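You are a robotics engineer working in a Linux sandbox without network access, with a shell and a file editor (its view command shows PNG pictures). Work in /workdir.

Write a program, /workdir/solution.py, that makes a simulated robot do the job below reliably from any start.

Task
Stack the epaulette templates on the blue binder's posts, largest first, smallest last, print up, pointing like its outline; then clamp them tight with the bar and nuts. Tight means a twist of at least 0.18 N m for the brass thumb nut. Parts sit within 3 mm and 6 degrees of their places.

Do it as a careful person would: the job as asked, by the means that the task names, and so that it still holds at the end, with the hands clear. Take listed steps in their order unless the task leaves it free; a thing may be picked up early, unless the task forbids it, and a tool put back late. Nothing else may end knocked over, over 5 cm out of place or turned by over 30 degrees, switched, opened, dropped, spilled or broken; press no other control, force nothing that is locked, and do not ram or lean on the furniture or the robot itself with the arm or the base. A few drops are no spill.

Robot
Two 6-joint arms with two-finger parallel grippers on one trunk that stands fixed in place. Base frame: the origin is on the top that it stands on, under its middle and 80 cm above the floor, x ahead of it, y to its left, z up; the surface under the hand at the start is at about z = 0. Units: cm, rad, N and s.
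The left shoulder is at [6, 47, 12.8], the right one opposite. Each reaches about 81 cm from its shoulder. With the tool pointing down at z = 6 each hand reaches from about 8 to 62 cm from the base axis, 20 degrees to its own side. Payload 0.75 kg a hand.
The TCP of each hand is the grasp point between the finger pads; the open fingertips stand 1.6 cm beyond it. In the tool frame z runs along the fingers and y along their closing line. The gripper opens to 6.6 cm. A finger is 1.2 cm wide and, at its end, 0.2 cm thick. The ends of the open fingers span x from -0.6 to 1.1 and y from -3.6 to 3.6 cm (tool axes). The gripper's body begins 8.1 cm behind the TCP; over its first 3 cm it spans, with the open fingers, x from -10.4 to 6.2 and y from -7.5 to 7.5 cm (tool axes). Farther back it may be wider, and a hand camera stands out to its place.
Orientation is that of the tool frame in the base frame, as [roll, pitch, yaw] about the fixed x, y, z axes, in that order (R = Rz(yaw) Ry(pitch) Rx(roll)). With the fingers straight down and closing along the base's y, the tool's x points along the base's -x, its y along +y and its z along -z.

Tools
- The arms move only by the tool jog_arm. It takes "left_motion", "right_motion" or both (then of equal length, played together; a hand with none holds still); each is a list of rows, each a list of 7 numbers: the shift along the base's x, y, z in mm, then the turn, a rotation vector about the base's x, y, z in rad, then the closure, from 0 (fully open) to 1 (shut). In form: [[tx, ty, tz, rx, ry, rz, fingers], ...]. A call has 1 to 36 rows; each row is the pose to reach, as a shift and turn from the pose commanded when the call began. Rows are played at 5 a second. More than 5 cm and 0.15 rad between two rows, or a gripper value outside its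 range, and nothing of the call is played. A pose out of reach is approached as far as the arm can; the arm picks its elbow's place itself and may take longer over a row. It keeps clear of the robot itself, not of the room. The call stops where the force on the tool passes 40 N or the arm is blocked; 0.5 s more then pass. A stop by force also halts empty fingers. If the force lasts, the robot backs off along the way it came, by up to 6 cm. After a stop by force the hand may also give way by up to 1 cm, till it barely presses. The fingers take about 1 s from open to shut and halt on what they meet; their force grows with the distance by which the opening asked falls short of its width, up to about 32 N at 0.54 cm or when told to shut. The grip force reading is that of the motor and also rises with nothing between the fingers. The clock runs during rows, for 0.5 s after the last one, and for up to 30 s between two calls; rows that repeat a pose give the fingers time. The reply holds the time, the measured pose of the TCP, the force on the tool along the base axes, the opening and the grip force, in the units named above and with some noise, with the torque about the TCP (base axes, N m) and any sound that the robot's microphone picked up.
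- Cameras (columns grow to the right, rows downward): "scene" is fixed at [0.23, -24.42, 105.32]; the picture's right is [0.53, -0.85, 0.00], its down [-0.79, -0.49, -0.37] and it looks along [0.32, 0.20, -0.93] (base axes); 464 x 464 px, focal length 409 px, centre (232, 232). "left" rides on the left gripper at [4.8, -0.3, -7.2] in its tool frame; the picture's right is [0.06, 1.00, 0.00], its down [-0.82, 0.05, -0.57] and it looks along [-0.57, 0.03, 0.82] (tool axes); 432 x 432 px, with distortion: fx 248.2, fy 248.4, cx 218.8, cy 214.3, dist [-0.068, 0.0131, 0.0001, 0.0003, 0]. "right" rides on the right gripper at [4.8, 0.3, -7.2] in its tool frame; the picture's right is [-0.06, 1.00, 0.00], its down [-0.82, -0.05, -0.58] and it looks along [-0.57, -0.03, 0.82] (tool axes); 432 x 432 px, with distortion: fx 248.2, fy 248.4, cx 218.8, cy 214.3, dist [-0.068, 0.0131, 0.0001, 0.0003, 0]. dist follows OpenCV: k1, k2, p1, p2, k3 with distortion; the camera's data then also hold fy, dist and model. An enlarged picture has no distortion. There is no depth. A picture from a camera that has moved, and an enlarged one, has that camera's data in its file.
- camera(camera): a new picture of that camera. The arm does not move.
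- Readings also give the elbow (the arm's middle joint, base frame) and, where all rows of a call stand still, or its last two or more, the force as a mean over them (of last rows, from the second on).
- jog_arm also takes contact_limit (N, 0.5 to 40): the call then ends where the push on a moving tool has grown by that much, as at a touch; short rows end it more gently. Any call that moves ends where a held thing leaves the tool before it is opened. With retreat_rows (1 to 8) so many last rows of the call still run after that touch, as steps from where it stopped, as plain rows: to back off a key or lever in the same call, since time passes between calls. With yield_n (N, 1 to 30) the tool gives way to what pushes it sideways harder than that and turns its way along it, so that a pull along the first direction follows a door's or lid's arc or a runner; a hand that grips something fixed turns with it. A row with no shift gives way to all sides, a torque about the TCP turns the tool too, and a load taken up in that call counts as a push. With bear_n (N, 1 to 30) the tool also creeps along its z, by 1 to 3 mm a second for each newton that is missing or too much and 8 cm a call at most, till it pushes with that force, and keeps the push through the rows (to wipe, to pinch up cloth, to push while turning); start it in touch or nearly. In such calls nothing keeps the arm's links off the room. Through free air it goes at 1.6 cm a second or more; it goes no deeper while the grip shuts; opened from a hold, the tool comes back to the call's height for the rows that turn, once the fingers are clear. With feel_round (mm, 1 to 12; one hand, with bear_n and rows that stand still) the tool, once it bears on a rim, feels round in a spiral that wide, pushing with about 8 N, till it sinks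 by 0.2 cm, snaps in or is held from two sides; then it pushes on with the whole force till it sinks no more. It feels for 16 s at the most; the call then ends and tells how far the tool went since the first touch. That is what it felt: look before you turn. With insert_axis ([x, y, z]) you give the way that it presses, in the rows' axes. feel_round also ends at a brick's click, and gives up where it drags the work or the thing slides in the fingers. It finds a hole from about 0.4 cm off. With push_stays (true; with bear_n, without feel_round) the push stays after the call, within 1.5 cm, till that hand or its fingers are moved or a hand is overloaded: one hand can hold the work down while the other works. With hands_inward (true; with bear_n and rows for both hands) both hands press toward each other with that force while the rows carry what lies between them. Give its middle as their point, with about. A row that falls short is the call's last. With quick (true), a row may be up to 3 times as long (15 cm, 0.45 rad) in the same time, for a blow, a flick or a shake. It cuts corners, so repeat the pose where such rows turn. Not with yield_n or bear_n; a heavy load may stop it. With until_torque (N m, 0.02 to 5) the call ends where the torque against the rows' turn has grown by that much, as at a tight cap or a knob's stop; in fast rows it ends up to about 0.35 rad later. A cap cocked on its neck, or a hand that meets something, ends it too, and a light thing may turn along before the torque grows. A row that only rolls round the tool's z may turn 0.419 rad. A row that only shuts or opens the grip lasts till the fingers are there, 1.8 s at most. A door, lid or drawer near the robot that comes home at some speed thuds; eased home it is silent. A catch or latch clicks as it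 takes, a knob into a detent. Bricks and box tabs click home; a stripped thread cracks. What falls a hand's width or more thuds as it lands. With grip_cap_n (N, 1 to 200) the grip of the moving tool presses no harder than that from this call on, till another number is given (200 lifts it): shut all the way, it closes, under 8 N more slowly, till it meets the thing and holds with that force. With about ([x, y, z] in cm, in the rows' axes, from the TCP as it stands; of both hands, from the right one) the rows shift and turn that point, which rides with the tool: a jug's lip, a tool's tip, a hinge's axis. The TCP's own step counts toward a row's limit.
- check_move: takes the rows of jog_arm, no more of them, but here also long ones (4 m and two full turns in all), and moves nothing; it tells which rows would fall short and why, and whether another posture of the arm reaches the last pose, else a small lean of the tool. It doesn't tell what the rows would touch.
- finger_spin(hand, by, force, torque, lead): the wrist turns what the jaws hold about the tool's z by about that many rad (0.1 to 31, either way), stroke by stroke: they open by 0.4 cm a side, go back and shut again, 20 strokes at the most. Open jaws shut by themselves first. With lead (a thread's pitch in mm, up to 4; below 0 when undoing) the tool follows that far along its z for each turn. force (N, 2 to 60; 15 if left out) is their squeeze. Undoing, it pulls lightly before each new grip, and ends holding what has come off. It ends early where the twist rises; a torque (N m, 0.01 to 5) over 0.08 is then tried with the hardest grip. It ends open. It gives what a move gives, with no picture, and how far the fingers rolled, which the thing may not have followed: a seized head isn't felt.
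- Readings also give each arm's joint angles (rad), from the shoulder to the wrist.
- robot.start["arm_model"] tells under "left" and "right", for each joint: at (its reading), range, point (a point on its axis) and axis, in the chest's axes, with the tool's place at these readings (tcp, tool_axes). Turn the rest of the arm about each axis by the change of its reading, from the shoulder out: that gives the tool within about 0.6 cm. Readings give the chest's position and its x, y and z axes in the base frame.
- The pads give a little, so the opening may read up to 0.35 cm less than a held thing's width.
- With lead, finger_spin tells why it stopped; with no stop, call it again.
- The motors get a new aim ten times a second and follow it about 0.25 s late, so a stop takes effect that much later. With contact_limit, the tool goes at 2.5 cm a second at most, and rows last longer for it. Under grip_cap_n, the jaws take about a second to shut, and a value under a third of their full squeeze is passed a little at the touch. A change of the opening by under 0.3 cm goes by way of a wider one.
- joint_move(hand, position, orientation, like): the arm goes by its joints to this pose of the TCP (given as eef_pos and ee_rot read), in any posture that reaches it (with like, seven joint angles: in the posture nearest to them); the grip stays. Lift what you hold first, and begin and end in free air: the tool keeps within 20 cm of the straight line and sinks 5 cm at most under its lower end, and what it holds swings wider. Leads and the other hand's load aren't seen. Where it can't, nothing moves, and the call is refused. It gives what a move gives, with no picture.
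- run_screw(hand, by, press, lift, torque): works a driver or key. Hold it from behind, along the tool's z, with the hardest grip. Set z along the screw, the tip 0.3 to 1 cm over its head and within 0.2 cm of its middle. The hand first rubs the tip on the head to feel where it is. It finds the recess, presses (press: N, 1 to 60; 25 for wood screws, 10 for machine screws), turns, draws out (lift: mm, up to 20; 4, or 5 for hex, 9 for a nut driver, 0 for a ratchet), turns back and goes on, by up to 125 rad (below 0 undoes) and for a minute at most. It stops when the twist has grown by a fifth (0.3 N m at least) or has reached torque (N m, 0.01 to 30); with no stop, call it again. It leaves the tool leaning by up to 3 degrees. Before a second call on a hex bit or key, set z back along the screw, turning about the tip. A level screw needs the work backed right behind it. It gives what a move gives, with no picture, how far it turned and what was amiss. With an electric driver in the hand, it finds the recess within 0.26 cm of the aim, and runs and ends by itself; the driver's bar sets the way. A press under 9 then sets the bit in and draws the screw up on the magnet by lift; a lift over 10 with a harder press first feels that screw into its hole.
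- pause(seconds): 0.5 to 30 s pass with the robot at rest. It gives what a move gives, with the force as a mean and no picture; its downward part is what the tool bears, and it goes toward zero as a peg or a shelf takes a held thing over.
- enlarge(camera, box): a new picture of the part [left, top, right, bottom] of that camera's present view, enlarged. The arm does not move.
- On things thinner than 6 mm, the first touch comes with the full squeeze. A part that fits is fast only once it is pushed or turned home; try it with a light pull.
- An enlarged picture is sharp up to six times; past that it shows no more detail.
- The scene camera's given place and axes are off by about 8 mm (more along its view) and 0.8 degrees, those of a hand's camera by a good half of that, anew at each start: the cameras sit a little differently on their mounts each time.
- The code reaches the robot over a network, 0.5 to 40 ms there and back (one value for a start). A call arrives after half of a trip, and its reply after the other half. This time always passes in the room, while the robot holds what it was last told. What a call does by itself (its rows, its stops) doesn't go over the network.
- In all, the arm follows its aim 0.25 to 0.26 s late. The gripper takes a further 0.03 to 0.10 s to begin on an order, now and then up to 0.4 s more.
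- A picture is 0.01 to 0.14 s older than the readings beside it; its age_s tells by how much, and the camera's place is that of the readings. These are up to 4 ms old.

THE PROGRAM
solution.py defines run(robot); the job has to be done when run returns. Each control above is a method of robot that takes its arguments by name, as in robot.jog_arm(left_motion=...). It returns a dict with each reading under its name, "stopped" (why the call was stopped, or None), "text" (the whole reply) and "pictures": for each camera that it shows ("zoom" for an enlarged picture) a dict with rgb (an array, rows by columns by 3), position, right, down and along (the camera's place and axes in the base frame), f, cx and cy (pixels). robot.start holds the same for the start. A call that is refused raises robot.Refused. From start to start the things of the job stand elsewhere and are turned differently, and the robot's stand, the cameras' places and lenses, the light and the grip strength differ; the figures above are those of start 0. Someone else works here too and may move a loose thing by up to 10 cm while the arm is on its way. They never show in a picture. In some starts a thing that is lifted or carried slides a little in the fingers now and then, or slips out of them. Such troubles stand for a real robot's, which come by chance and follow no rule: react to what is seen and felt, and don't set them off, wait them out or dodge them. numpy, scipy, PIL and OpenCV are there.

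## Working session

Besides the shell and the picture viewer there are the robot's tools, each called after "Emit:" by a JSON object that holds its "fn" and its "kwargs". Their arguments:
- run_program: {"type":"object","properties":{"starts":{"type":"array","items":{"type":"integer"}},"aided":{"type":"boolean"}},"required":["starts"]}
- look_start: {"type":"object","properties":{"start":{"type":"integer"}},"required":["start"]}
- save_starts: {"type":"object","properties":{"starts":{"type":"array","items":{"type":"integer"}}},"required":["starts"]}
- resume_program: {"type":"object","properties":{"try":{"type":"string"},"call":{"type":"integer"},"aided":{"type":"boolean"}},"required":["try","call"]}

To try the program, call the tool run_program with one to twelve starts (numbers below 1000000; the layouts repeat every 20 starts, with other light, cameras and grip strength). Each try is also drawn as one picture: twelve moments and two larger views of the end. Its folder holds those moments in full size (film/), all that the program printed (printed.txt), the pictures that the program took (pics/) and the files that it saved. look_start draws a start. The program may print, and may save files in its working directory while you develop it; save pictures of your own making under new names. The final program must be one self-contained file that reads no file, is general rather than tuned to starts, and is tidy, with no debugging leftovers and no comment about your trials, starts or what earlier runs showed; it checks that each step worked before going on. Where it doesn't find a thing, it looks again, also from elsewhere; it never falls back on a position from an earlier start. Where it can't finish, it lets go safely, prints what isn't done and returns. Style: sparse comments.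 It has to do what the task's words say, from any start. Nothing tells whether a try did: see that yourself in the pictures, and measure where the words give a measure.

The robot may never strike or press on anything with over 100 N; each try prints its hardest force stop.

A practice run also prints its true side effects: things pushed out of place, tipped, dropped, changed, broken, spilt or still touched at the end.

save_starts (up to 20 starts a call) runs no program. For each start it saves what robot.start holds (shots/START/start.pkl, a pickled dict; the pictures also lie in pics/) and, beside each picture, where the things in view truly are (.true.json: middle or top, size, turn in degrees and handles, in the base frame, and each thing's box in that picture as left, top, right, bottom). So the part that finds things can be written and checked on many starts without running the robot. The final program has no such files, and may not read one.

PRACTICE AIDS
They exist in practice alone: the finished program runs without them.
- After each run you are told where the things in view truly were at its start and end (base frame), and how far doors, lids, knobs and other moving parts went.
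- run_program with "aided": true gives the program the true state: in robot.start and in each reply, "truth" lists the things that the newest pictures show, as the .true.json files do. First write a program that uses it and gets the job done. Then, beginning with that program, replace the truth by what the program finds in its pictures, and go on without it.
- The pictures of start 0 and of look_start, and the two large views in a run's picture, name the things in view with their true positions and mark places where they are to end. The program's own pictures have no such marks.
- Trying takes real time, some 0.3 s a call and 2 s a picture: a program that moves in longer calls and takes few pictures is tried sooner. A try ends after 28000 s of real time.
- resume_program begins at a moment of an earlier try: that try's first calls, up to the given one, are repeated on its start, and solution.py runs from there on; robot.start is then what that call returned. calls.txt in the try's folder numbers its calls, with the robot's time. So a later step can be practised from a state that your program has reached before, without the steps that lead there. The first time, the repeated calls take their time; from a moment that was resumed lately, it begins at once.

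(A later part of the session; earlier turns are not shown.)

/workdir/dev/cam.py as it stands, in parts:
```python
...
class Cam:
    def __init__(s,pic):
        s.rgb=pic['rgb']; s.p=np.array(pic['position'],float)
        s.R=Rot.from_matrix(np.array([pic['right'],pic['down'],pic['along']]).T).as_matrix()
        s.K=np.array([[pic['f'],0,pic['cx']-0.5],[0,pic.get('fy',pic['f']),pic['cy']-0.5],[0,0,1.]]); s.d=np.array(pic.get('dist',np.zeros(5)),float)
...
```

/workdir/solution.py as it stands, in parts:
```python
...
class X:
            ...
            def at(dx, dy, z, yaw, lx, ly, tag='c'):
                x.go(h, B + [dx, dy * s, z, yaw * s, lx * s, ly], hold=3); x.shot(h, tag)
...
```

```bash
cd /workdir; mkdir -p src
cat > src/a_head.py <<'E'
"""Stack the epaulette templates on the binder's posts and clamp them with the bar and nuts.

Lengths are in cm. A flat part's frame has its origin on the top face, midway between the holes,
with x toward the point and z up.
"""
import cv2
import numpy as np
from scipy.ndimage import gaussian_filter1d, map_coordinates
from scipy.spatial.transform import Rotation

UP = np.array([0.0, 0.0, 1.0])
DOWN = np.diag([-1.0, 1.0, -1.0])

BOARD_Z, PAD_Z, PLATE_Z, POST_Z = 0.9, 1.7, 2.1, 6.9
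HOLE_X = 3.0
SIZES = ["3XL", "2XL", "XL", "L", "M", "S"]
NUT_RADIUS, NUT_HEIGHT, NUT_RIM, NUT_BORE = 1.38, 1.4, 1.0, 0.41
PITCH_MM = 1.25


class Trouble(Exception):
    """A step did not work."""


def turn(v):
    return cv2.Rodrigues(np.asarray(v, float))[0]


def rotvec(R):
    return Rotation.from_matrix(R).as_rotvec()


def norm(v):
    return float(np.linalg.norm(v))


class Pose:
    def __init__(self, p=(0, 0, 0), R=None):
        self.p = np.array(p, float)
        self.R = np.eye(3) if R is None else R

    def __matmul__(self, other):
        return Pose(self.R @ other.p + self.p, self.R @ other.R)

    def __call__(self, points):
        return np.asarray(points, float) @ self.R.T + self.p

    def inv(self):
        return Pose(-self.R.T @ self.p, self.R.T)

    def raised(self, dz):
        return Pose(self.p + dz * UP, self.R)

    def nudged(self, d):
        """Shifted by d[:3] and turned about its origin by d[3:], in the outer frame's axes."""
        return Pose(self.p + d[:3], turn(d[3:]) @ self.R)

    def minus(self, other):
        return np.r_[self.p - other.p, rotvec(self.R @ other.R.T)]

    @property
    def yaw(self):
        return float(np.arctan2(self.R[1, 0], self.R[0, 0]))

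    @property
    def tilt(self):
        return float(np.arccos(np.clip(self.R[2, 2], -1, 1)))


def level(x, y, z, yaw=0.0):
    return Pose((x, y, z), turn(yaw * UP))


def pointing_down(yaw, lean=0.0):
    """Tool axes with the camera looking toward yaw; leaning brings the camera overhead."""
    return turn(yaw * UP) @ turn((0, lean, 0)) @ DOWN


E
cat > src/b_shapes.py <<'E'
# ---------------------------------------------------------------- shapes

def polygon_edges(corners, step=0.25):
    points, normals = [], []
    for a, b in zip(corners, np.roll(corners, -1, 0)):
        length = norm(b - a)
        d = (b - a) / length
        for s in np.linspace(step, length - step, int(length / step) - 1):
            points.append([*(a + s * d), 0])
            normals.append([d[1], -d[0], 0])
    return np.array(points), np.array(normals)


def circle_edges(x, radius, count, z=0.0):
    a = np.arange(count) * 2 * np.pi / count
    normals = np.c_[np.cos(a), np.sin(a), 0 * a]
    return radius * normals + (x, 0, z), normals


def pentagon(back, shoulder, tip, back_half, shoulder_half):
    return np.array([[back, -back_half], [shoulder, -shoulder_half], [tip, 0],
                     [shoulder, shoulder_half], [back, back_half]])


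class Shape:
    """Edge points of a flat top face; the normals point from bright to dark."""

    def __init__(self, name, corners, channel, thickness=0.0, hole=0.0):
        self.name, self.corners, self.channel, self.thickness = name, corners, channel, thickness
        self.is_line = hole == 0
        self.points, self.normals = polygon_edges(corners)
        self.rim = len(self.points)
        for x in (-HOLE_X, HOLE_X) if hole else ():
            points, normals = circle_edges(x, hole, 20)
            self.points, self.normals = np.r_[self.points, points], np.r_[self.normals, -normals]
        self.width = float(np.interp(0, corners[:2, 0], -2 * corners[:2, 1]))


def template_shape(k):
    half, side = 6.9 - 0.3 * k, 2.75 - 0.15 * k
    return Shape(f"template {SIZES[k]}", pentagon(-half, half - 1.8, half, side, side - 0.3), 1, 0.4, 0.45)


OUTLINE = Shape("binder", pentagon(-7.31, 5.47, 7.25, 3.22, 2.91), 0)
TEMPLATES = [template_shape(k) for k in range(len(SIZES))]
BAR = Shape("clamp bar", np.array([[-4.7, -1.3], [4.7, -1.3], [4.7, 1.3], [-4.7, 1.3]]), 2, 0.8, 0.46)


E
cat > /tmp/b.py <<'E'
import sys; sys.path.insert(0,'/workdir/dev')
from base import *; from fit0 import *; from kin import *
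import glob
NOM={'left':([4.75,-.3,-7.2],[-28.08,-26.43,83.61]),'right':([4.75,.3,-7.2],[-26.86,-28.54,90.2])}
res=[]
for run in sorted(glob.glob('runs/006*')):
  L0,out=pickle.load(open(run+'/poses.pkl','rb'))
  for h in ('left','right'):
    K=Kin(L0['arm_model'][h]); D=[o for o in out if o['e']['cam']==h and o['e']['tag']=='c' and o['frac']>.55]
    mt=np.array(NOM[h][0]); mR=Rot.from_rotvec(NOM[h][1],degrees=True).as_matrix()
    for o in D:
        r=o['e']['read']; q=np.array(r[h+'_joint angles'])[J]
        o['qq']=K.ik(np.array(r[h+'_eef_pos']),Rot.from_euler('xyz',r[h+'_ee_rot']).as_matrix(),q); o['J']=K.fk(o['qq'],True)[2]
    def err(x,o):
        Jm=o['J']; dq=x[:6].copy(); dq[1:5]+=x[12:16]*Jm[2,1:5]/30
        p,R=K.fk(o['qq']+dq); B=Rot.from_rotvec(x[16:19]).as_matrix(); p=B@(p-K.pt[1])+K.pt[1]+x[19:22]; R=B@R
        pc=p+R@(mt+x[6:9]); Rc=R@Rot.from_rotvec(x[9:12]).as_matrix()@mR
        X=o['P'].mean(0); Xs=pc+Rc@o['R'].T@(X-o['p'])
        return np.r_[Xs-X,Rot.from_matrix(Rc@o['R'].T).as_rotvec()*10]
    pri=np.r_[np.radians([.8,.4,.4,2.2,1.3,2.8]),[.4]*3,[.007]*3,[.005]*4,[.004]*3,[.3]*3]
    for it in range(2):
        r=least_squares(lambda x:np.r_[np.concatenate([err(x,o) for o in D])/.03,x/pri],np.zeros(22),loss='cauchy' if it==0 else 'linear',f_scale=3)
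        E=np.array([err(r.x,o) for o in D]); x=r.x
        if it==0: D=[o for o,e in zip(D,E) if np.abs(e).max()<.12]
    print(run[-7:],h[0],len(D),'rms mm %.1f deg %.2f'%(np.sqrt((E[:,:3]**2).sum(1).mean())*10,np.degrees(np.sqrt((E[:,3:]**2).sum(1).mean())/10)),np.degrees(x[:6]).round(1),x[6:9].round(2),np.degrees(x[9:12]).round(1),np.degrees(x[12:16]).round(1),np.degrees(x[16:19]).round(1),x[19:].round(1))
    res.append((run,h,mt+x[6:9],Rot.from_rotvec(x[9:12]).as_matrix()@mR,len(D)))
pickle.dump(res,open('dev/mounts.pkl','wb'))
E
python3 /tmp/b.py
cat > /tmp/c.py <<'E'
import sys; sys.path.insert(0,'/workdir/dev')
from base import *; from fit0 import *
M=pickle.load(open('dev/mounts.pkl','rb'))
def edges(f,w,sg):
    ax,bx,z,y0,cx,cy,dx,dy,ay=f
    A=np.array([ax,y0,z]);B=np.array([bx,y0,z]);A2=np.array([ax,ay,z]);C=np.array([cx,cy,-1]);D=np.array([dx,dy,-1])
    P=[];T=[]
    for a,b,ss in ((A,B,np.linspace(.25,.75,5)),(B,C,np.linspace(.1,1,10)),(D,A2,np.linspace(0,.9,10))):
        for s in ss: P.append(a+(b-a)*s); T.append((b-a)/np.linalg.norm(b-a))
    P=np.array(P);T=np.array(T); P[:,1]+=w/2; P[:,1]*=sg; T[:,1]*=sg
    return P,T
f=np.array([.85,-.15,1.6,0,-.9,0,1.3,1.1,.05])
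pics=[]
for k,(run,h,mt,mR,n) in enumerate(M):
    L=pickle.load(open(run+'/log.pkl','rb')); D=[e for e in L if e['kind']=='pic' and e['cam']==h]
    for e in (D[7],D[8],D[9],D[10],D[11],D[12]): pics.append((k,Cam(e['pic']),e['read'][h+'_width']))
dm=np.zeros((len(M),3))
for rng in (14,8,4,2.5):
    obs=[]
    for k,c,w in pics:
        mt,mR=M[k][2:4]; img=c.rgb.astype(float).mean(2)
        for sg in (-1,1):
            P,T=edges(f,w,sg); uv=c.px((P-mt-dm[k])@mR); t=c.px((P+T*.01-mt-dm[k])@mR)-uv; t/=np.linalg.norm(t,axis=1)[:,None]; n=np.c_[t[:,1],-t[:,0]]*-sg
            s=np.arange(-rng-3,rng+3.01,.25); Q=uv[:,None]+s[None,:,None]*n[:,None]
            pr=map_coordinates(img,[Q[...,1],Q[...,0]],order=1,mode='nearest')
            g=gaussian_filter1d(pr,3,axis=1,order=1)*8; g=g/(np.roll(pr,8,1)+20); g=g[:,12:-12]; s=s[12:-12]; i=g.argmax(1); ok=(g.max(1)>.15)&(i>0)&(i<len(s)-1)
            obs.append((k,c,w,sg,uv+s[i][:,None]*n,n,ok))
    def fun(x):
        out=[]
        for k,c,w,sg,q,n,ok in obs:
            mt,mR=M[k][2:4]; out.append(((c.px((edges(x[:9],w,sg)[0]-mt-x[9+3*k:12+3*k])@mR)-q)*n).sum(1)[ok])
        return np.r_[np.concatenate(out),(x[:9]-[.85,-.15,1.6,0,-.9,0,1.3,1.1,.05])/1]
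    def full(x):
        r=fun(x); r=np.sign(r)*np.sqrt(np.log1p((r/(rng/5))**2))*(rng/5)
        return np.r_[r,x[9:]/.3]
    r=least_squares(full,np.r_[f,dm.ravel()],max_nfev=8); f=r.x[:9]; dm=r.x[9:].reshape(-1,3); e=fun(r.x)
    print(rng,f,np.median(np.abs(e)),len(e)/len(obs)/25)
print(dm.T.round(2))
E
python3 /tmp/c.py
```

```text
_start1 l 12 rms mm 0.3 deg 0.23 [-0.2 -0.   0.3  0.8  0.3  1.6] [-0.31 -0.15 -0.16] [ 0.3  0.3 -0. ] [-0.1  0.1 -0.1 -0.1] [-0.2 -0.3  0. ] [ 0.2  0.1 -0. ]
_start1 r 14 rms mm 0.5 deg 0.22 [-1.  -0.2 -0.1  3.4 -1.   0.4] [-0.34 -0.21 -0.13] [0. 0. 0.] [ 0.  -0.3 -0.1  0. ] [ 0.2  0.2 -0.1] [-0.3 -0.3  0.2]
start12 l 12 rms mm 0.3 deg 0.16 [ 0.3  0.1  0.  -1.2  1.7  1.6] [-0.32  0.18  0.5 ] [-0.  -0.2 -0. ] [-0.   0.   0.  -0.1] [ 0.  -0.2 -0. ] [ 0.6 -0.1 -0.1]
start12 r 12 rms mm 0.3 deg 0.23 [-0.7 -0.2 -0.   2.  -1.   0.6] [ 0.14  0.67 -0.21] [-0.6  0.2 -0. ] [-0.  -0.1 -0.1 -0. ] [ 0.1  0.2 -0.1] [-0.3 -0.1  0.1]
start14 l 14 rms mm 0.2 deg 0.15 [ 0.5  0.   0.1 -1.3  0.   0.2] [ 0.48 -0.1  -0.19] [0.1 0.  0. ] [-0.   0.  -0.2  0. ] [ 0.1 -0.1 -0. ] [ 0.1 -0.1  0. ]
start14 r 9 rms mm 0.1 deg 0.15 [ 0.4 -0.  -0.2 -1.3 -0.6 -0.7] [ 0.07 -0.34 -0.05] [ 0.2 -0.2  0. ] [-0.   0.  -0.1  0.1] [0.1 0.3 0. ] [-0.3  0.1  0. ]
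_start4 l 13 rms mm 0.3 deg 0.24 [-0.4 -0.2  0.1  1.8  1.9 -2.2] [0.41 0.25 0.33] [-0.3 -0.   0. ] [-0.1  0.1 -0.2 -0.1] [-0.1  0.1  0. ] [0.7 0.2 0. ]
_start4 r 15 rms mm 0.4 deg 0.23 [-0.2  0.1  0.2  0.7 -0.7  5.5] [ 0.11  0.37 -0.34] [0.4 0.4 0.1] [-0.   0.1  0.1 -0.2] [ 0.2 -0.1 -0. ] [-0.1 -0.1  0.1]
_start6 l 14 rms mm 0.2 deg 0.18 [-0.9  0.  -0.2  2.9  0.9 -1.7] [ 0.54 -0.36  0.03] [0.2 0.2 0.1] [-0.1  0.2 -0.1 -0.1] [-0.2  0.1  0.1] [ 0.2  0.2 -0.1]
_start6 r 6 rms mm 0.3 deg 0.31 [-0.6 -0.  -0.2  1.9  0.9  0.5] [-0.09  0.57 -0.18] [ 0.1 -0.2 -0. ] [ 0.   0.1 -0.1 -0. ] [ 0.1  0.4 -0. ] [ 0.1 -0.2  0. ]
14 [ 0.811 -0.159  1.602 -0.01  -1.075  0.228  1.345  1.307  0.178] 0.24382118678216225 0.9936666666666666
8 [ 0.819 -0.165  1.641 -0.004 -1.099  0.253  1.367  1.305  0.18 ] 0.19031245490046467 0.9743333333333334
4 [ 0.824 -0.17   1.645 -0.    -1.093  0.252  1.362  1.309  0.167] 0.21828318078157835 0.9676666666666667
2.5 [ 0.824 -0.171  1.646  0.    -1.093  0.252  1.36   1.313  0.164] 0.23947121290363693 0.9633333333333333
[[-0.01  0.01 -0.01 -0.02 -0.    0.01 -0.01  0.01  0.    0.01]
 [-0.   -0.01 -0.   -0.   -0.01  0.    0.01  0.01 -0.01 -0.02]
 [ 0.02 -0.13  0.06  0.01  0.02 -0.01 -0.04 -0.06  0.04  0.06]]
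```

```bash
cd /workdir; cat > src/b_shapes.py <<'E'
# ---------------------------------------------------------------- shapes

def polygon_edges(corners, step=0.25):
    points, normals = [], []
    for a, b in zip(corners, np.roll(corners, -1, 0)):
        length = norm(b - a)
        d = (b - a) / length
        for s in np.linspace(step, length - step, int(length / step) - 1):
            points.append([*(a + s * d), 0])
            normals.append([d[1], -d[0], 0])
    return np.array(points), np.array(normals)


def circle_edges(x, radius, count, z=0.0):
    a = np.arange(count) * 2 * np.pi / count
    normals = np.c_[np.cos(a), np.sin(a), 0 * a]
    return radius * normals + (x, 0, z), normals


def pentagon(back, shoulder, tip, back_half, shoulder_half):
    return np.array([[back, -back_half], [shoulder, -shoulder_half], [tip, 0],
                     [shoulder, shoulder_half], [back, back_half]])


def rectangle(x, y):
    return np.array([[-x, -y], [x, -y], [x, y], [-x, y]])


class Shape:
    """Edge points of a flat face. Normals point to where the colour mix falls, unless it is a drawn line."""

    def __init__(self, name, corners, mix, thickness=0.0, hole=0.0, line=False, shiny=False):
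        self.name, self.corners, self.mix = name, corners, np.float32(mix)
        self.thickness, self.line, self.shiny = thickness, line, shiny
        self.points, self.normals = polygon_edges(corners)
        for x in (-HOLE_X, HOLE_X) if hole else ():
            points, normals = circle_edges(x, hole, 20)
            self.points, self.normals = np.r_[self.points, points], np.r_[self.normals, -normals]
        self.tangents = np.cross(UP, self.normals)
        self.width = float(np.interp(0, corners[:2, 0], -2 * corners[:2, 1]))


def template_shape(k):
    half, side = 6.9 - 0.3 * k, 2.75 - 0.15 * k
    corners = pentagon(-half, half - 1.8, half, side, side - 0.3)
    return Shape(f"template {SIZES[k]}", corners, (0, 1, 0), 0.4, 0.45)


PLATE = Shape("binder", rectangle(8, 4), (-1, 0, 1))
OUTLINE = Shape("binder outline", pentagon(-7.31, 5.47, 7.25, 3.22, 2.91), (1, 0, 0), line=True)
TEMPLATES = [template_shape(k) for k in range(len(SIZES))]
BAR = Shape("clamp bar", rectangle(4.7, 1.3), (-0.5, 0, 1), 0.8, 0.46, shiny=True)

TIP_X, TIP_HALF, TIP_Z = 0.33, 0.5, 1.645


def finger_contour(width, side):
    """Corners of a finger as the hand's camera sees it, in the tool frame."""
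    corners = np.array([[1.36, 1.31, -1], [0.825, 0.165, TIP_Z], [0.825, 0, TIP_Z],
                        [-0.17, 0, TIP_Z], [-1.09, 0.25, -1]])
    return (corners + (0, width / 2, 0)) * (1, side, 1)


class Fingers:
    mix, line, shiny = np.float32((0.33, 0.33, 0.33)), False, False

    def __init__(self, width):
        points, normals, tangents = [], [], []
        for side in (-1, 1):
            c = finger_contour(width, side)
            for a, b, inward, spots in ((c[0], c[1], (-1, 0, 0), np.linspace(0, 0.9, 12)),
                                        (c[2], c[3], (0, side, 0), np.linspace(0.25, 0.75, 6)),
                                        (c[3], c[4], (0, side, 0), np.linspace(0.1, 1, 12))):
                points += [a + s * (b - a) for s in spots]
                normals += [inward] * len(spots)
                tangents += [(b - a) / norm(b - a)] * len(spots)
        self.points, self.normals, self.tangents = np.array(points), np.array(normals, float), np.array(tangents)


E
cat > src/c_vision.py <<'E'
# ---------------------------------------------------------------- pictures

class Fit:
    def __init__(self, pose, covariance, support, seen):
        self.pose, self.covariance = pose, covariance
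        self.support, self.seen = support, seen

    def good(self, support=0.7, seen=0.5):
        return self.support >= support and self.seen >= seen


class View:
    """A picture with the pose of its camera."""

    def __init__(self, picture, pose=None):
        self.rgb = np.asarray(picture["rgb"], np.float32)
        if pose is None:
            axes = np.array([picture["right"], picture["down"], picture["along"]], float).T
            pose = Pose(picture["position"], Rotation.from_matrix(axes).as_matrix())
        self.pose = pose
        self.focal = np.array([picture["f"], picture.get("fy") or picture["f"]], float)
        self.centre = np.array([picture["cx"], picture["cy"]]) - 0.5
        self.dist = picture["dist"] if picture.get("dist") is not None else np.zeros(5)
        self.clear = np.zeros(self.rgb.shape[:2], np.uint8)
        self.clear[3:-3, 3:-3] = 1

    def project(self, points):
        c = (np.asarray(points, float) - self.pose.p) @ self.pose.R
        xy = np.clip(c[..., :2] / np.maximum(c[..., 2:], 0.1), -2, 2)
        x, y = xy[..., 0], xy[..., 1]
        k1, k2, p1, p2, k3 = self.dist
        r = x * x + y * y
        g = 1 + r * (k1 + r * (k2 + r * k3))
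        bent = np.stack([x * g + 2 * p1 * x * y + p2 * (r + 2 * x * x),
                         y * g + p1 * (r + 2 * y * y) + 2 * p2 * x * y], -1)
        return bent * self.focal + self.centre

    def hide(self, points):
        cv2.fillConvexPoly(self.clear, cv2.convexHull(np.round(self.project(points)).astype(np.int32)), 0)

    def hide_fingers(self, tool, width):
        for side in (-1, 1):
            c = finger_contour(width - 0.2, side)
            self.hide(tool(np.r_[c + (0.1, 0, 0), [c[1] + 2.5 * (c[0] - c[1]), c[3] + 4.2 * (c[4] - c[3]),
                                                   (0, 9 * side, -4)]]))

    def shows(self, uv):
        return map_coordinates(self.clear, [uv[..., 1], uv[..., 0]], order=0) > 0

    def flatten(self, low, high, z, scale):
        """The plane at height z as a picture (columns along x, rows along y), and where it is in view."""
        x, y = np.meshgrid(np.arange(low[0], high[0], 1 / scale), np.arange(low[1], high[1], 1 / scale))
        uv = self.project(np.dstack([x, y, 0 * x + z])).astype(np.float32)
        shrink = self.focal[0] / norm(self.pose.p - (x.mean(), y.mean(), z)) / scale
        rgb = cv2.GaussianBlur(self.rgb, (0, 0), 0.4 * shrink) if shrink > 1.3 else self.rgb
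        return (cv2.remap(rgb, uv[..., 0], uv[..., 1], cv2.INTER_LINEAR, borderMode=cv2.BORDER_REPLICATE),
                cv2.remap(self.clear, uv[..., 0], uv[..., 1], cv2.INTER_NEAREST).astype(np.float32))

    def match(self, shape, centre, reach, heights, yaws, scale=10):
        """Best score and pose of the shape lying level within reach of centre."""
        size = int(np.linalg.norm(shape.points, axis=1).max() * scale) + 2
        low = np.asarray(centre[:2]) - reach - size / scale
        high = np.asarray(centre[:2]) + reach + (size + 1) / scale
        best = (-1.0, None)
        for z in heights:
            rgb, clear = self.flatten(low, high, z, scale)
            grey, floor = rgb @ shape.mix, 2 + 0.03 * cv2.blur(rgb.mean(2), (9, 9))
            if shape.line:
                ridge = cv2.GaussianBlur(grey, (0, 0), 1.2) - cv2.GaussianBlur(grey, (0, 0), 3)
                fields = [clear * ridge / (np.abs(ridge) + floor)]
            else:
                grey = cv2.GaussianBlur(grey, (0, 0), 0.9)
                fields = [-cv2.Sobel(grey, cv2.CV_32F, a, 1 - a, scale=0.25) for a in (1, 0)]
                gain = clear / (np.hypot(*fields) + 2 * floor)
                fields = [f * gain for f in fields]
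            for yaw in yaws:
                R = turn(yaw * UP)
                col, row = np.round((shape.points @ R.T)[:, :2] * scale + size).astype(int).T
                score = 0
                for field, weights in zip(fields, [1.0] if shape.line else (shape.normals @ R.T).T):
                    kernel = np.zeros((2 * size + 1, 2 * size + 1), np.float32)
                    np.add.at(kernel, (row, col), weights / len(row))
                    score = score + cv2.matchTemplate(field, kernel, cv2.TM_CCORR)
                _, top, _, spot = cv2.minMaxLoc(score)
                if top > best[0]:
                    best = (top, level(*(low + (np.array(spot) + size) / scale), z, yaw))
        return best

    def edges(self, grey, points, normals, tangents, reach, line=False):
        """For each model point the nearby image edge: its place, its normal and its contrast."""
        uv = self.project(points)
        along = self.project(points + 0.01 * tangents) - uv
        along /= np.linalg.norm(along, axis=1)[:, None] + 1e-12
        across = np.c_[along[:, 1], -along[:, 0]]
        stretch = 100 * (across * (self.project(points + 0.01 * normals) - uv)).sum(1)
        across *= np.sign(stretch)[:, None]
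        s = np.arange(-reach - 6, reach + 6.01, 0.25)
        spots = uv[:, None, None] + s[:, None, None] * across[:, None, None] \
            + np.arange(-1, 2)[:, None] * along[:, None, None]
        profile = map_coordinates(grey, [spots[..., 1], spots[..., 0]], order=1, mode="nearest").mean(2)
        if line:
            sigma = max(4.0, 0.44 * np.median(np.abs(stretch)))
            response = -gaussian_filter1d(profile, sigma, order=2) * sigma ** 2 * 2
        else:
            response = -gaussian_filter1d(profile, 3, order=1) * 10
        before, here, after = response[:, 23:-25], response[:, 24:-24], response[:, 25:-23]
        s = s[24:-24]
        rank = here * (here >= before) * (here > after) / (1 + (s / reach) ** 2)
        i = np.arange(len(uv)), rank.argmax(1)
        offset = s[i[1]] + 0.125 * (before[i] - after[i]) / np.minimum(before[i] - 2 * here[i] + after[i], -1e-6)
        found = rank[i] > 0
        return uv + (offset * found)[:, None] * across, across, here[i] * found

    def fit(self, shape, guess, slack=(0.5, 0.05), reaches=(6, 4, 2.5, 2)):
        """Pose of the shape from its edges; slack is how far the guess may be off, in cm and rad."""
        grey = self.rgb @ shape.mix
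        prior = np.diag(np.repeat(slack, 3) ** -2.0 if len(slack) == 2 else np.asarray(slack) ** -2.0)
        pose, usable = guess, np.ones(len(shape.points), bool)
        if shape.shiny:
            sight = guess.inv()(self.pose.p) - shape.points
            usable = (sight * shape.normals).sum(1) < 0.04 * sight[:, 2]
        for reach in reaches:
            shown = self.shows(self.project(pose(shape.points))) & usable
            if shown.sum() < 12:
                return Fit(guess, np.linalg.inv(prior), 0.0, 0.0)
            points = shape.points[shown]
            target, across, contrast = self.edges(grey, pose(points), shape.normals[shown] @ pose.R.T,
                                                  shape.tangents[shown] @ pose.R.T, reach, shape.line)
            sharp = contrast > max(5.0, 0.2 * np.percentile(contrast, 75))

            def misses(at):
                return ((self.project(at(points)) - target) * across).sum(1)

            for spread in np.geomspace(reach / 2, max(reach / 7, 0.3), 5):
                miss = misses(pose)
                jacobian = np.array([misses(pose.nudged(d)) - miss for d in 1e-4 * np.eye(6)]).T / 1e-4
                weight = sharp / (1 + (miss / spread) ** 2) ** 2 / max(spread, 0.5) ** 2
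                information = jacobian.T @ (weight[:, None] * jacobian) + prior
                pull = jacobian.T @ (weight * miss) + prior @ pose.minus(guess)
                pose = pose.nudged(-np.linalg.solve(information, pull))
        support = np.mean(sharp & (np.abs(misses(pose)) < 0.8))
        return Fit(pose, np.linalg.inv(information), float(support), shown.sum() / usable.sum())


E
cat > src/d_arm.py <<'E'
# ---------------------------------------------------------------- arms

JOINTS = [0, 1, 3, 4, 5, 6]
MAX_SPAN = 58.0
PLAY = np.array([0.005, 0.011, 0.011, 0.004, 0.005, 0.005])
# Spread of an arm's unknown errors: joint zeros, sag, base pose, camera mount.
ERROR_SPREAD = np.r_[np.radians([0.9, 0.4, 0.4, 2.5, 1.6, 3.2]), [0.003] * 4,
                     [0.35] * 3, [0.004] * 3, [0.4] * 3, [0.007] * 3]


class Arm:
    """One arm: its kinematics with calibrated errors, and moves that allow for joint friction."""

    def __init__(self, robot, side):
        self.robot, self.side, self.sign = robot, side, 1 if side == "left" else -1
        start, model = robot.start, robot.start["arm_model"][side]
        chest = Pose(start["chest position"], np.array(start["chest axes"], float).T)
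        self.zero, self.range = np.array(model["at"])[JOINTS], np.array(model["range"])[JOINTS]
        self.pivots = chest(np.array(model["point"])[JOINTS])
        self.axes = np.array(model["axis"])[JOINTS] @ chest.R.T
        self.axes /= np.linalg.norm(self.axes, axis=1)[:, None]
        self.home = chest @ Pose(model["tcp"], Rotation.from_matrix(np.array(model["tool_axes"]).T).as_matrix())
        self.wrist = self.home.inv()(self.pivots[4])
        self.error = np.zeros(len(ERROR_SPREAD))
        self.play, self.lag = PLAY.copy(), np.zeros(6)
        self.closure = 0.0
        self.read(start)
        self.given_mount = self.chain(self.q)[0].inv() @ View(start["pictures"][side]).pose

    def chain(self, q):
        """Tool pose and Jacobian of the ideal arm."""
        link, axes, pivots = Pose(), [], []
        for axis, pivot, angle in zip(self.axes, self.pivots, q - self.zero):
            axes.append(link.R @ axis)
            pivots.append(link(pivot))
            R = turn(axis * angle)
            link = link @ Pose(pivot - R @ pivot, R)
        tool = link @ self.home
        return tool, np.r_[np.cross(axes, tool.p - np.array(pivots)).T, np.array(axes).T]

    def true_chain(self, q, error=None):
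        error = self.error if error is None else error
        q = q + error[:6]
        q[1:5] += error[6:10] * self.chain(q)[1][2, 1:5] / 30
        tool, jacobian = self.chain(q)
        return Pose(self.pivots[1]).nudged(error[10:16]) @ Pose(-self.pivots[1]) @ tool, jacobian

    def mount(self, error=None):
        return self.given_mount.nudged((self.error if error is None else error)[16:])

    @property
    def tool(self):
        return self.true_chain(self.q)[0]

    def solve(self, pose, q, chain=None):
        for _ in range(40):
            tool, jacobian = (chain or self.true_chain)(q)
            miss = pose.minus(tool)
            if np.abs(miss).max() < 1e-4:
                return q
            step = np.linalg.lstsq(jacobian, miss, rcond=1e-5)[0]
            q = q + step * min(1, 0.5 / np.abs(step[:5]).max())
        return None

    def span(self, pose):
        return norm(pose(self.wrist) - self.pivots[1])

    def posture(self, pose, margin=0.06):
        """Elbow-up joint angles for this tool pose, or None where it is out of reach."""
        if self.span(pose) > MAX_SPAN + 1.5:
            return None
        out = pose(self.wrist) - self.pivots[1]
        q = np.array([np.arctan2(out[1], out[0]) * self.axes[0, 2], 0.2, 1.4, 0, 1.5, 0])
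        tool, jacobian = self.true_chain(q)
        q[5] = rotvec(pose.R @ tool.R.T) @ jacobian[3:, 5]
        q = self.solve(pose, q)
        if q is None:
            return None
        q[5] = (q[5] + np.pi) % (2 * np.pi) - np.pi
        return q if np.all((q > self.range[:, 0] + margin) & (q < self.range[:, 1] - margin)) else None

    def reaches(self, *poses):
        return all(self.span(pose) < MAX_SPAN and self.posture(pose, 0.15) is not None for pose in poses)

    def read(self, reply):
        side = self.side
        tool = Pose(reply[side + "_eef_pos"], Rotation.from_euler("xyz", reply[side + "_ee_rot"]).as_matrix())
        angles = np.array(reply[side + "_joint angles"])[JOINTS]
        q = self.solve(tool, angles, self.chain)
        self.q = angles if q is None else q
        self.width, self.force = reply[side + "_width"], np.array(reply[side + "_force"])
        self.reply = reply

    def follow(self, path, rest=0, **options):
        """Play joint angles. Each joint's command leads it by its friction lag, on the side it moves to."""
        start, lag, last, rows = self.q, self.lag.copy(), self.q.copy(), []
        origin = self.chain(start + lag)[0]
        for q in path:
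            moves = np.abs(q - last) > 0.0007
            lag[moves] = (np.sign(q - last) * self.play)[moves]
            last[moves] = q[moves]
            d = self.chain(last + lag)[0].minus(origin)
            rows.append([*(10 * d[:3]).tolist(), *d[3:].tolist(), self.closure])
        rows += rows[-1:] * rest
        self.read(self.robot.jog_arm(**{self.side + "_motion": rows}, **options))
        short = np.where(np.abs(last - start) < 0.05, last - self.q, 0)
        self.lag = np.clip(lag + short, -self.play, self.play)
        return self.reply["stopped"]

    def line(self, pose, step=3.0):
        """Joint path that takes the tool straight to the pose."""
        goal = self.posture(pose)
        if goal is None:
            raise Trouble(f"the {self.side} hand cannot reach {np.round(pose.p, 1)}")
        here, path = self.tool, []
        d = pose.minus(here)
        swing = max(norm(d[3:]), abs(goal[5] - self.q[5]) - abs(goal[0] - self.q[0]))
        count = int(max(norm(d[:3]) / step, swing / 0.1)) + 1
        for s in np.arange(1, count + 1) / count:
            q = self.q + s * (goal - self.q)
            straight = self.solve(Pose(here.p + s * d[:3], self.true_chain(q)[0].R), q)
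            path.append(q if straight is None else straight)
        return path

    def move(self, pose, step=3.0, rest=0, **options):
        path = self.line(pose, step)
        while path:
            stopped = self.follow(path[:30], rest if len(path) <= 30 else 0, **options)
            if stopped:
                return stopped
            path = path[30:]
        return None

    def settle(self, pose, within=0.06, tries=5):
        for _ in range(tries):
            d = pose.minus(self.tool)
            if norm(d[:3]) < within and norm(d[3:]) < 0.008 + 0.05 * within:
                break
            self.move(pose, step=1.5, rest=2)

    def grip(self, width, rest=1):
        self.closure = float(np.clip(1 - width / 6.6, 0, 1))
        self.follow([self.q], rest)

    def look(self):
        picture = self.robot.camera(camera=self.side)["pictures"][self.side]
        tool = self.tool
        view = View(picture, tool @ self.mount())
        view.hide_fingers(tool, self.width)
        return view


class Calibration:
    """Least-squares estimate of both arms' errors and the binder's pose from pictures."""

    def __init__(self, arms, binder):
        self.arms, self.first = arms, binder
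        self.offset, self.sightings = np.zeros(3), []

    def binder(self, offset=None):
        x, y, yaw = self.offset if offset is None else offset
        return self.first.nudged(np.array([x, y, 0, 0, 0, yaw]))

    def add_binder(self, arm, view, fit):
        q, seen = arm.q.copy(), view.pose.inv() @ fit.pose

        def miss(error, offset):
            return (arm.true_chain(q, error)[0] @ arm.mount(error) @ seen).minus(self.binder(offset))

        self.add(arm, miss, fit.covariance + np.diag(np.repeat([0.025, 0.002], 3) ** 2))

    def add_fingers(self, arm, view, fit):
        seen, axes = view.pose.inv() @ fit.pose, np.kron(np.eye(2), fit.pose.R)

        def miss(error, offset):
            return (arm.mount(error) @ seen).minus(Pose())

        self.add(arm, miss, axes.T @ fit.covariance @ axes + np.diag(np.repeat([0.03, 0.01], 3) ** 2))

    def add(self, arm, miss, covariance):
        self.sightings.append((self.arms.index(arm), miss, np.linalg.inv(np.linalg.cholesky(covariance))))
        n = len(ERROR_SPREAD)
        prior = np.diag(np.r_[2.0, 2.0, 0.2, ERROR_SPREAD, ERROR_SPREAD] ** -2.0)
        x = np.concatenate([self.offset] + [a.error for a in self.arms])
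        for _ in range(3 if len(self.sightings) < 16 else 1):
            information, pull = prior.copy(), prior @ x
            for k, misses, whiten in self.sightings:
                own = np.r_[0:3, 3 + k * n:3 + (k + 1) * n]
                values = np.array([misses(y[3:], y[:3]) for y in x[own] + 1e-5 * np.eye(n + 4, n + 3, -1)]) @ whiten.T
                jacobian = (values[1:] - values[0]) / 1e-5
                weight = 1 / max(1.0, norm(values[0]) / 5) if misses is not miss else 1.0
                information[np.ix_(own, own)] += weight * jacobian @ jacobian.T
                pull[own] += weight * jacobian @ values[0]
            x = x - np.linalg.solve(information, pull)
        self.offset = x[:3]
        for k, a in enumerate(self.arms):
            a.error = x[3 + k * n:3 + (k + 1) * n]


E
cat > dev/lib.py <<'E'
import glob, pickle, json, sys, time
for _f in sorted(glob.glob('/workdir/src/*.py')):
    exec(compile(open(_f).read(), _f, 'exec'))
np.set_printoptions(precision=2, suppress=True, linewidth=170)
def truth(s):
    return json.load(open(f'/workdir/shots/{s}/pics/000_scene.true.json'))['things']
E
cat > /tmp/a.py <<'E'
exec(open('/workdir/dev/lib.py').read())
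for s in range(20):
    d=pickle.load(open(f'shots/{s}/start.pkl','rb')); v=View(d['pictures']['scene']); T=truth(s)
    bar=np.array([t for t in T if t['name']=='clamp bar'][0]['centre']); t0=time.time()
    sc,p=v.match(PLATE,(35,0),np.array([25,40]),[2.1],np.radians(np.arange(0,180,6)),3)
    out=f'{s} {sc:.2f} {(p.p-bar)[:2]-[10.5,0]} {np.degrees(p.yaw):.0f} |'
    for k,sh in enumerate(TEMPLATES+[BAR]):
        sc,p=v.match(sh,(33,5),np.array([22,38]),[2.1],np.radians(np.arange(0,360,5)),5) if s<2 else v.match(sh,(33,5),np.array([22,38]),[2.1],np.radians([0,90,180,270]),6)
        out+=f' {sc:.2f}/{norm(p.p[:2]-T[k]["centre"][:2]):.1f}'
    print(out,f'{time.time()-t0:.1f}s')
E
python3 /tmp/a.py
```

```text
0 0.80 [ 0.83 -0.67] 90 | 0.85/0.8 0.83/0.9 0.84/45.8 0.86/0.8 0.83/0.8 0.83/1.1 0.78/0.9 1.3s
1 0.81 [-0.5  -0.67] 90 | 0.84/0.8 0.84/0.8 0.84/46.1 0.85/0.8 0.82/44.9 0.84/0.6 0.78/0.6 1.3s
2 0.77 [0.5 1. ] 90 | 0.79/43.5 0.81/0.9 0.81/47.2 0.81/1.1 0.79/43.5 0.80/1.1 0.75/1.1 0.3s
3 0.78 [-0.83  2.  ] 90 | 0.83/2.4 0.83/2.4 0.83/2.5 0.83/2.3 0.83/2.4 0.84/2.4 0.79/2.3 0.3s
4 0.78 [ 1.17 -0.33] 90 | 0.84/44.8 0.84/1.4 0.85/1.6 0.85/0.7 0.84/1.0 0.84/1.4 0.80/1.1 0.3s
5 0.81 [ 1.83 -2.67] 90 | 0.74/3.2 0.80/18.4 0.83/3.4 0.78/18.0 0.84/3.2 0.83/3.4 0.62/3.2 0.3s
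6 0.79 [-0.5  1. ] 90 | 0.84/1.4 0.84/0.9 0.86/1.1 0.86/1.2 0.84/1.3 0.84/1.1 0.78/1.1 0.3s
7 0.78 [-2.17 -1.  ] 90 | 0.85/2.0 0.84/2.5 0.86/2.5 0.85/2.0 0.82/45.9 0.85/2.5 0.81/2.2 0.3s
8 0.78 [-0.5  2. ] 90 | 0.86/1.6 0.84/2.3 0.85/2.4 0.86/1.6 0.86/1.7 0.85/2.4 0.81/1.9 0.3s
9 0.77 [-1.83 -0.33] 90 | 0.80/1.5 0.80/1.8 0.81/1.8 0.81/1.5 0.80/1.7 0.80/1.8 0.73/1.7 0.3s
10 0.79 [0.83 2.  ] 90 | 0.83/42.4 0.84/1.9 0.85/2.0 0.83/2.6 0.83/2.8 0.84/1.9 0.81/2.3 0.3s
11 0.76 [-0.5  1. ] 90 | 0.85/0.8 0.87/1.2 0.81/16.4 0.87/0.8 0.86/0.9 0.86/1.2 0.81/0.8 0.3s
12 0.83 [-1.17  0.  ] 90 | 0.82/0.7 0.83/1.3 0.82/46.9 0.85/0.7 0.83/0.7 0.82/1.3 0.78/0.8 0.3s
13 0.81 [ 0.5  -0.33] 90 | 0.83/0.2 0.85/1.0 0.84/0.9 0.86/0.3 0.84/0.0 0.83/0.9 0.76/0.5 0.3s
14 0.80 [-0.83  0.33] 90 | 0.84/44.7 0.83/15.2 0.83/48.2 0.83/15.0 0.81/44.6 0.78/1.2 0.64/2.0 0.3s
15 0.76 [-0.83 -2.33] 90 | 0.79/2.5 0.78/2.2 0.79/2.2 0.79/2.4 0.78/2.7 0.78/2.2 0.70/2.1 0.3s
16 0.81 [0.83 0.67] 90 | 0.85/0.9 0.76/45.0 0.84/1.2 0.80/16.7 0.84/0.9 0.85/1.2 0.68/1.0 0.3s
17 0.74 [0.83 0.  ] 90 | 0.86/1.0 0.81/44.4 0.83/0.4 0.87/1.0 0.86/0.9 0.82/0.4 0.64/0.7 0.3s
18 0.64 [0.17 0.67] 90 | 0.74/43.7 0.83/0.7 0.80/15.8 0.87/0.4 0.77/15.8 0.67/44.7 0.82/0.5 0.3s
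19 0.48 [0.17 0.67] 90 | 0.66/0.4 0.80/16.2 0.84/47.2 0.84/0.7 0.83/0.7 0.70/45.0 0.79/0.5 0.3s
```

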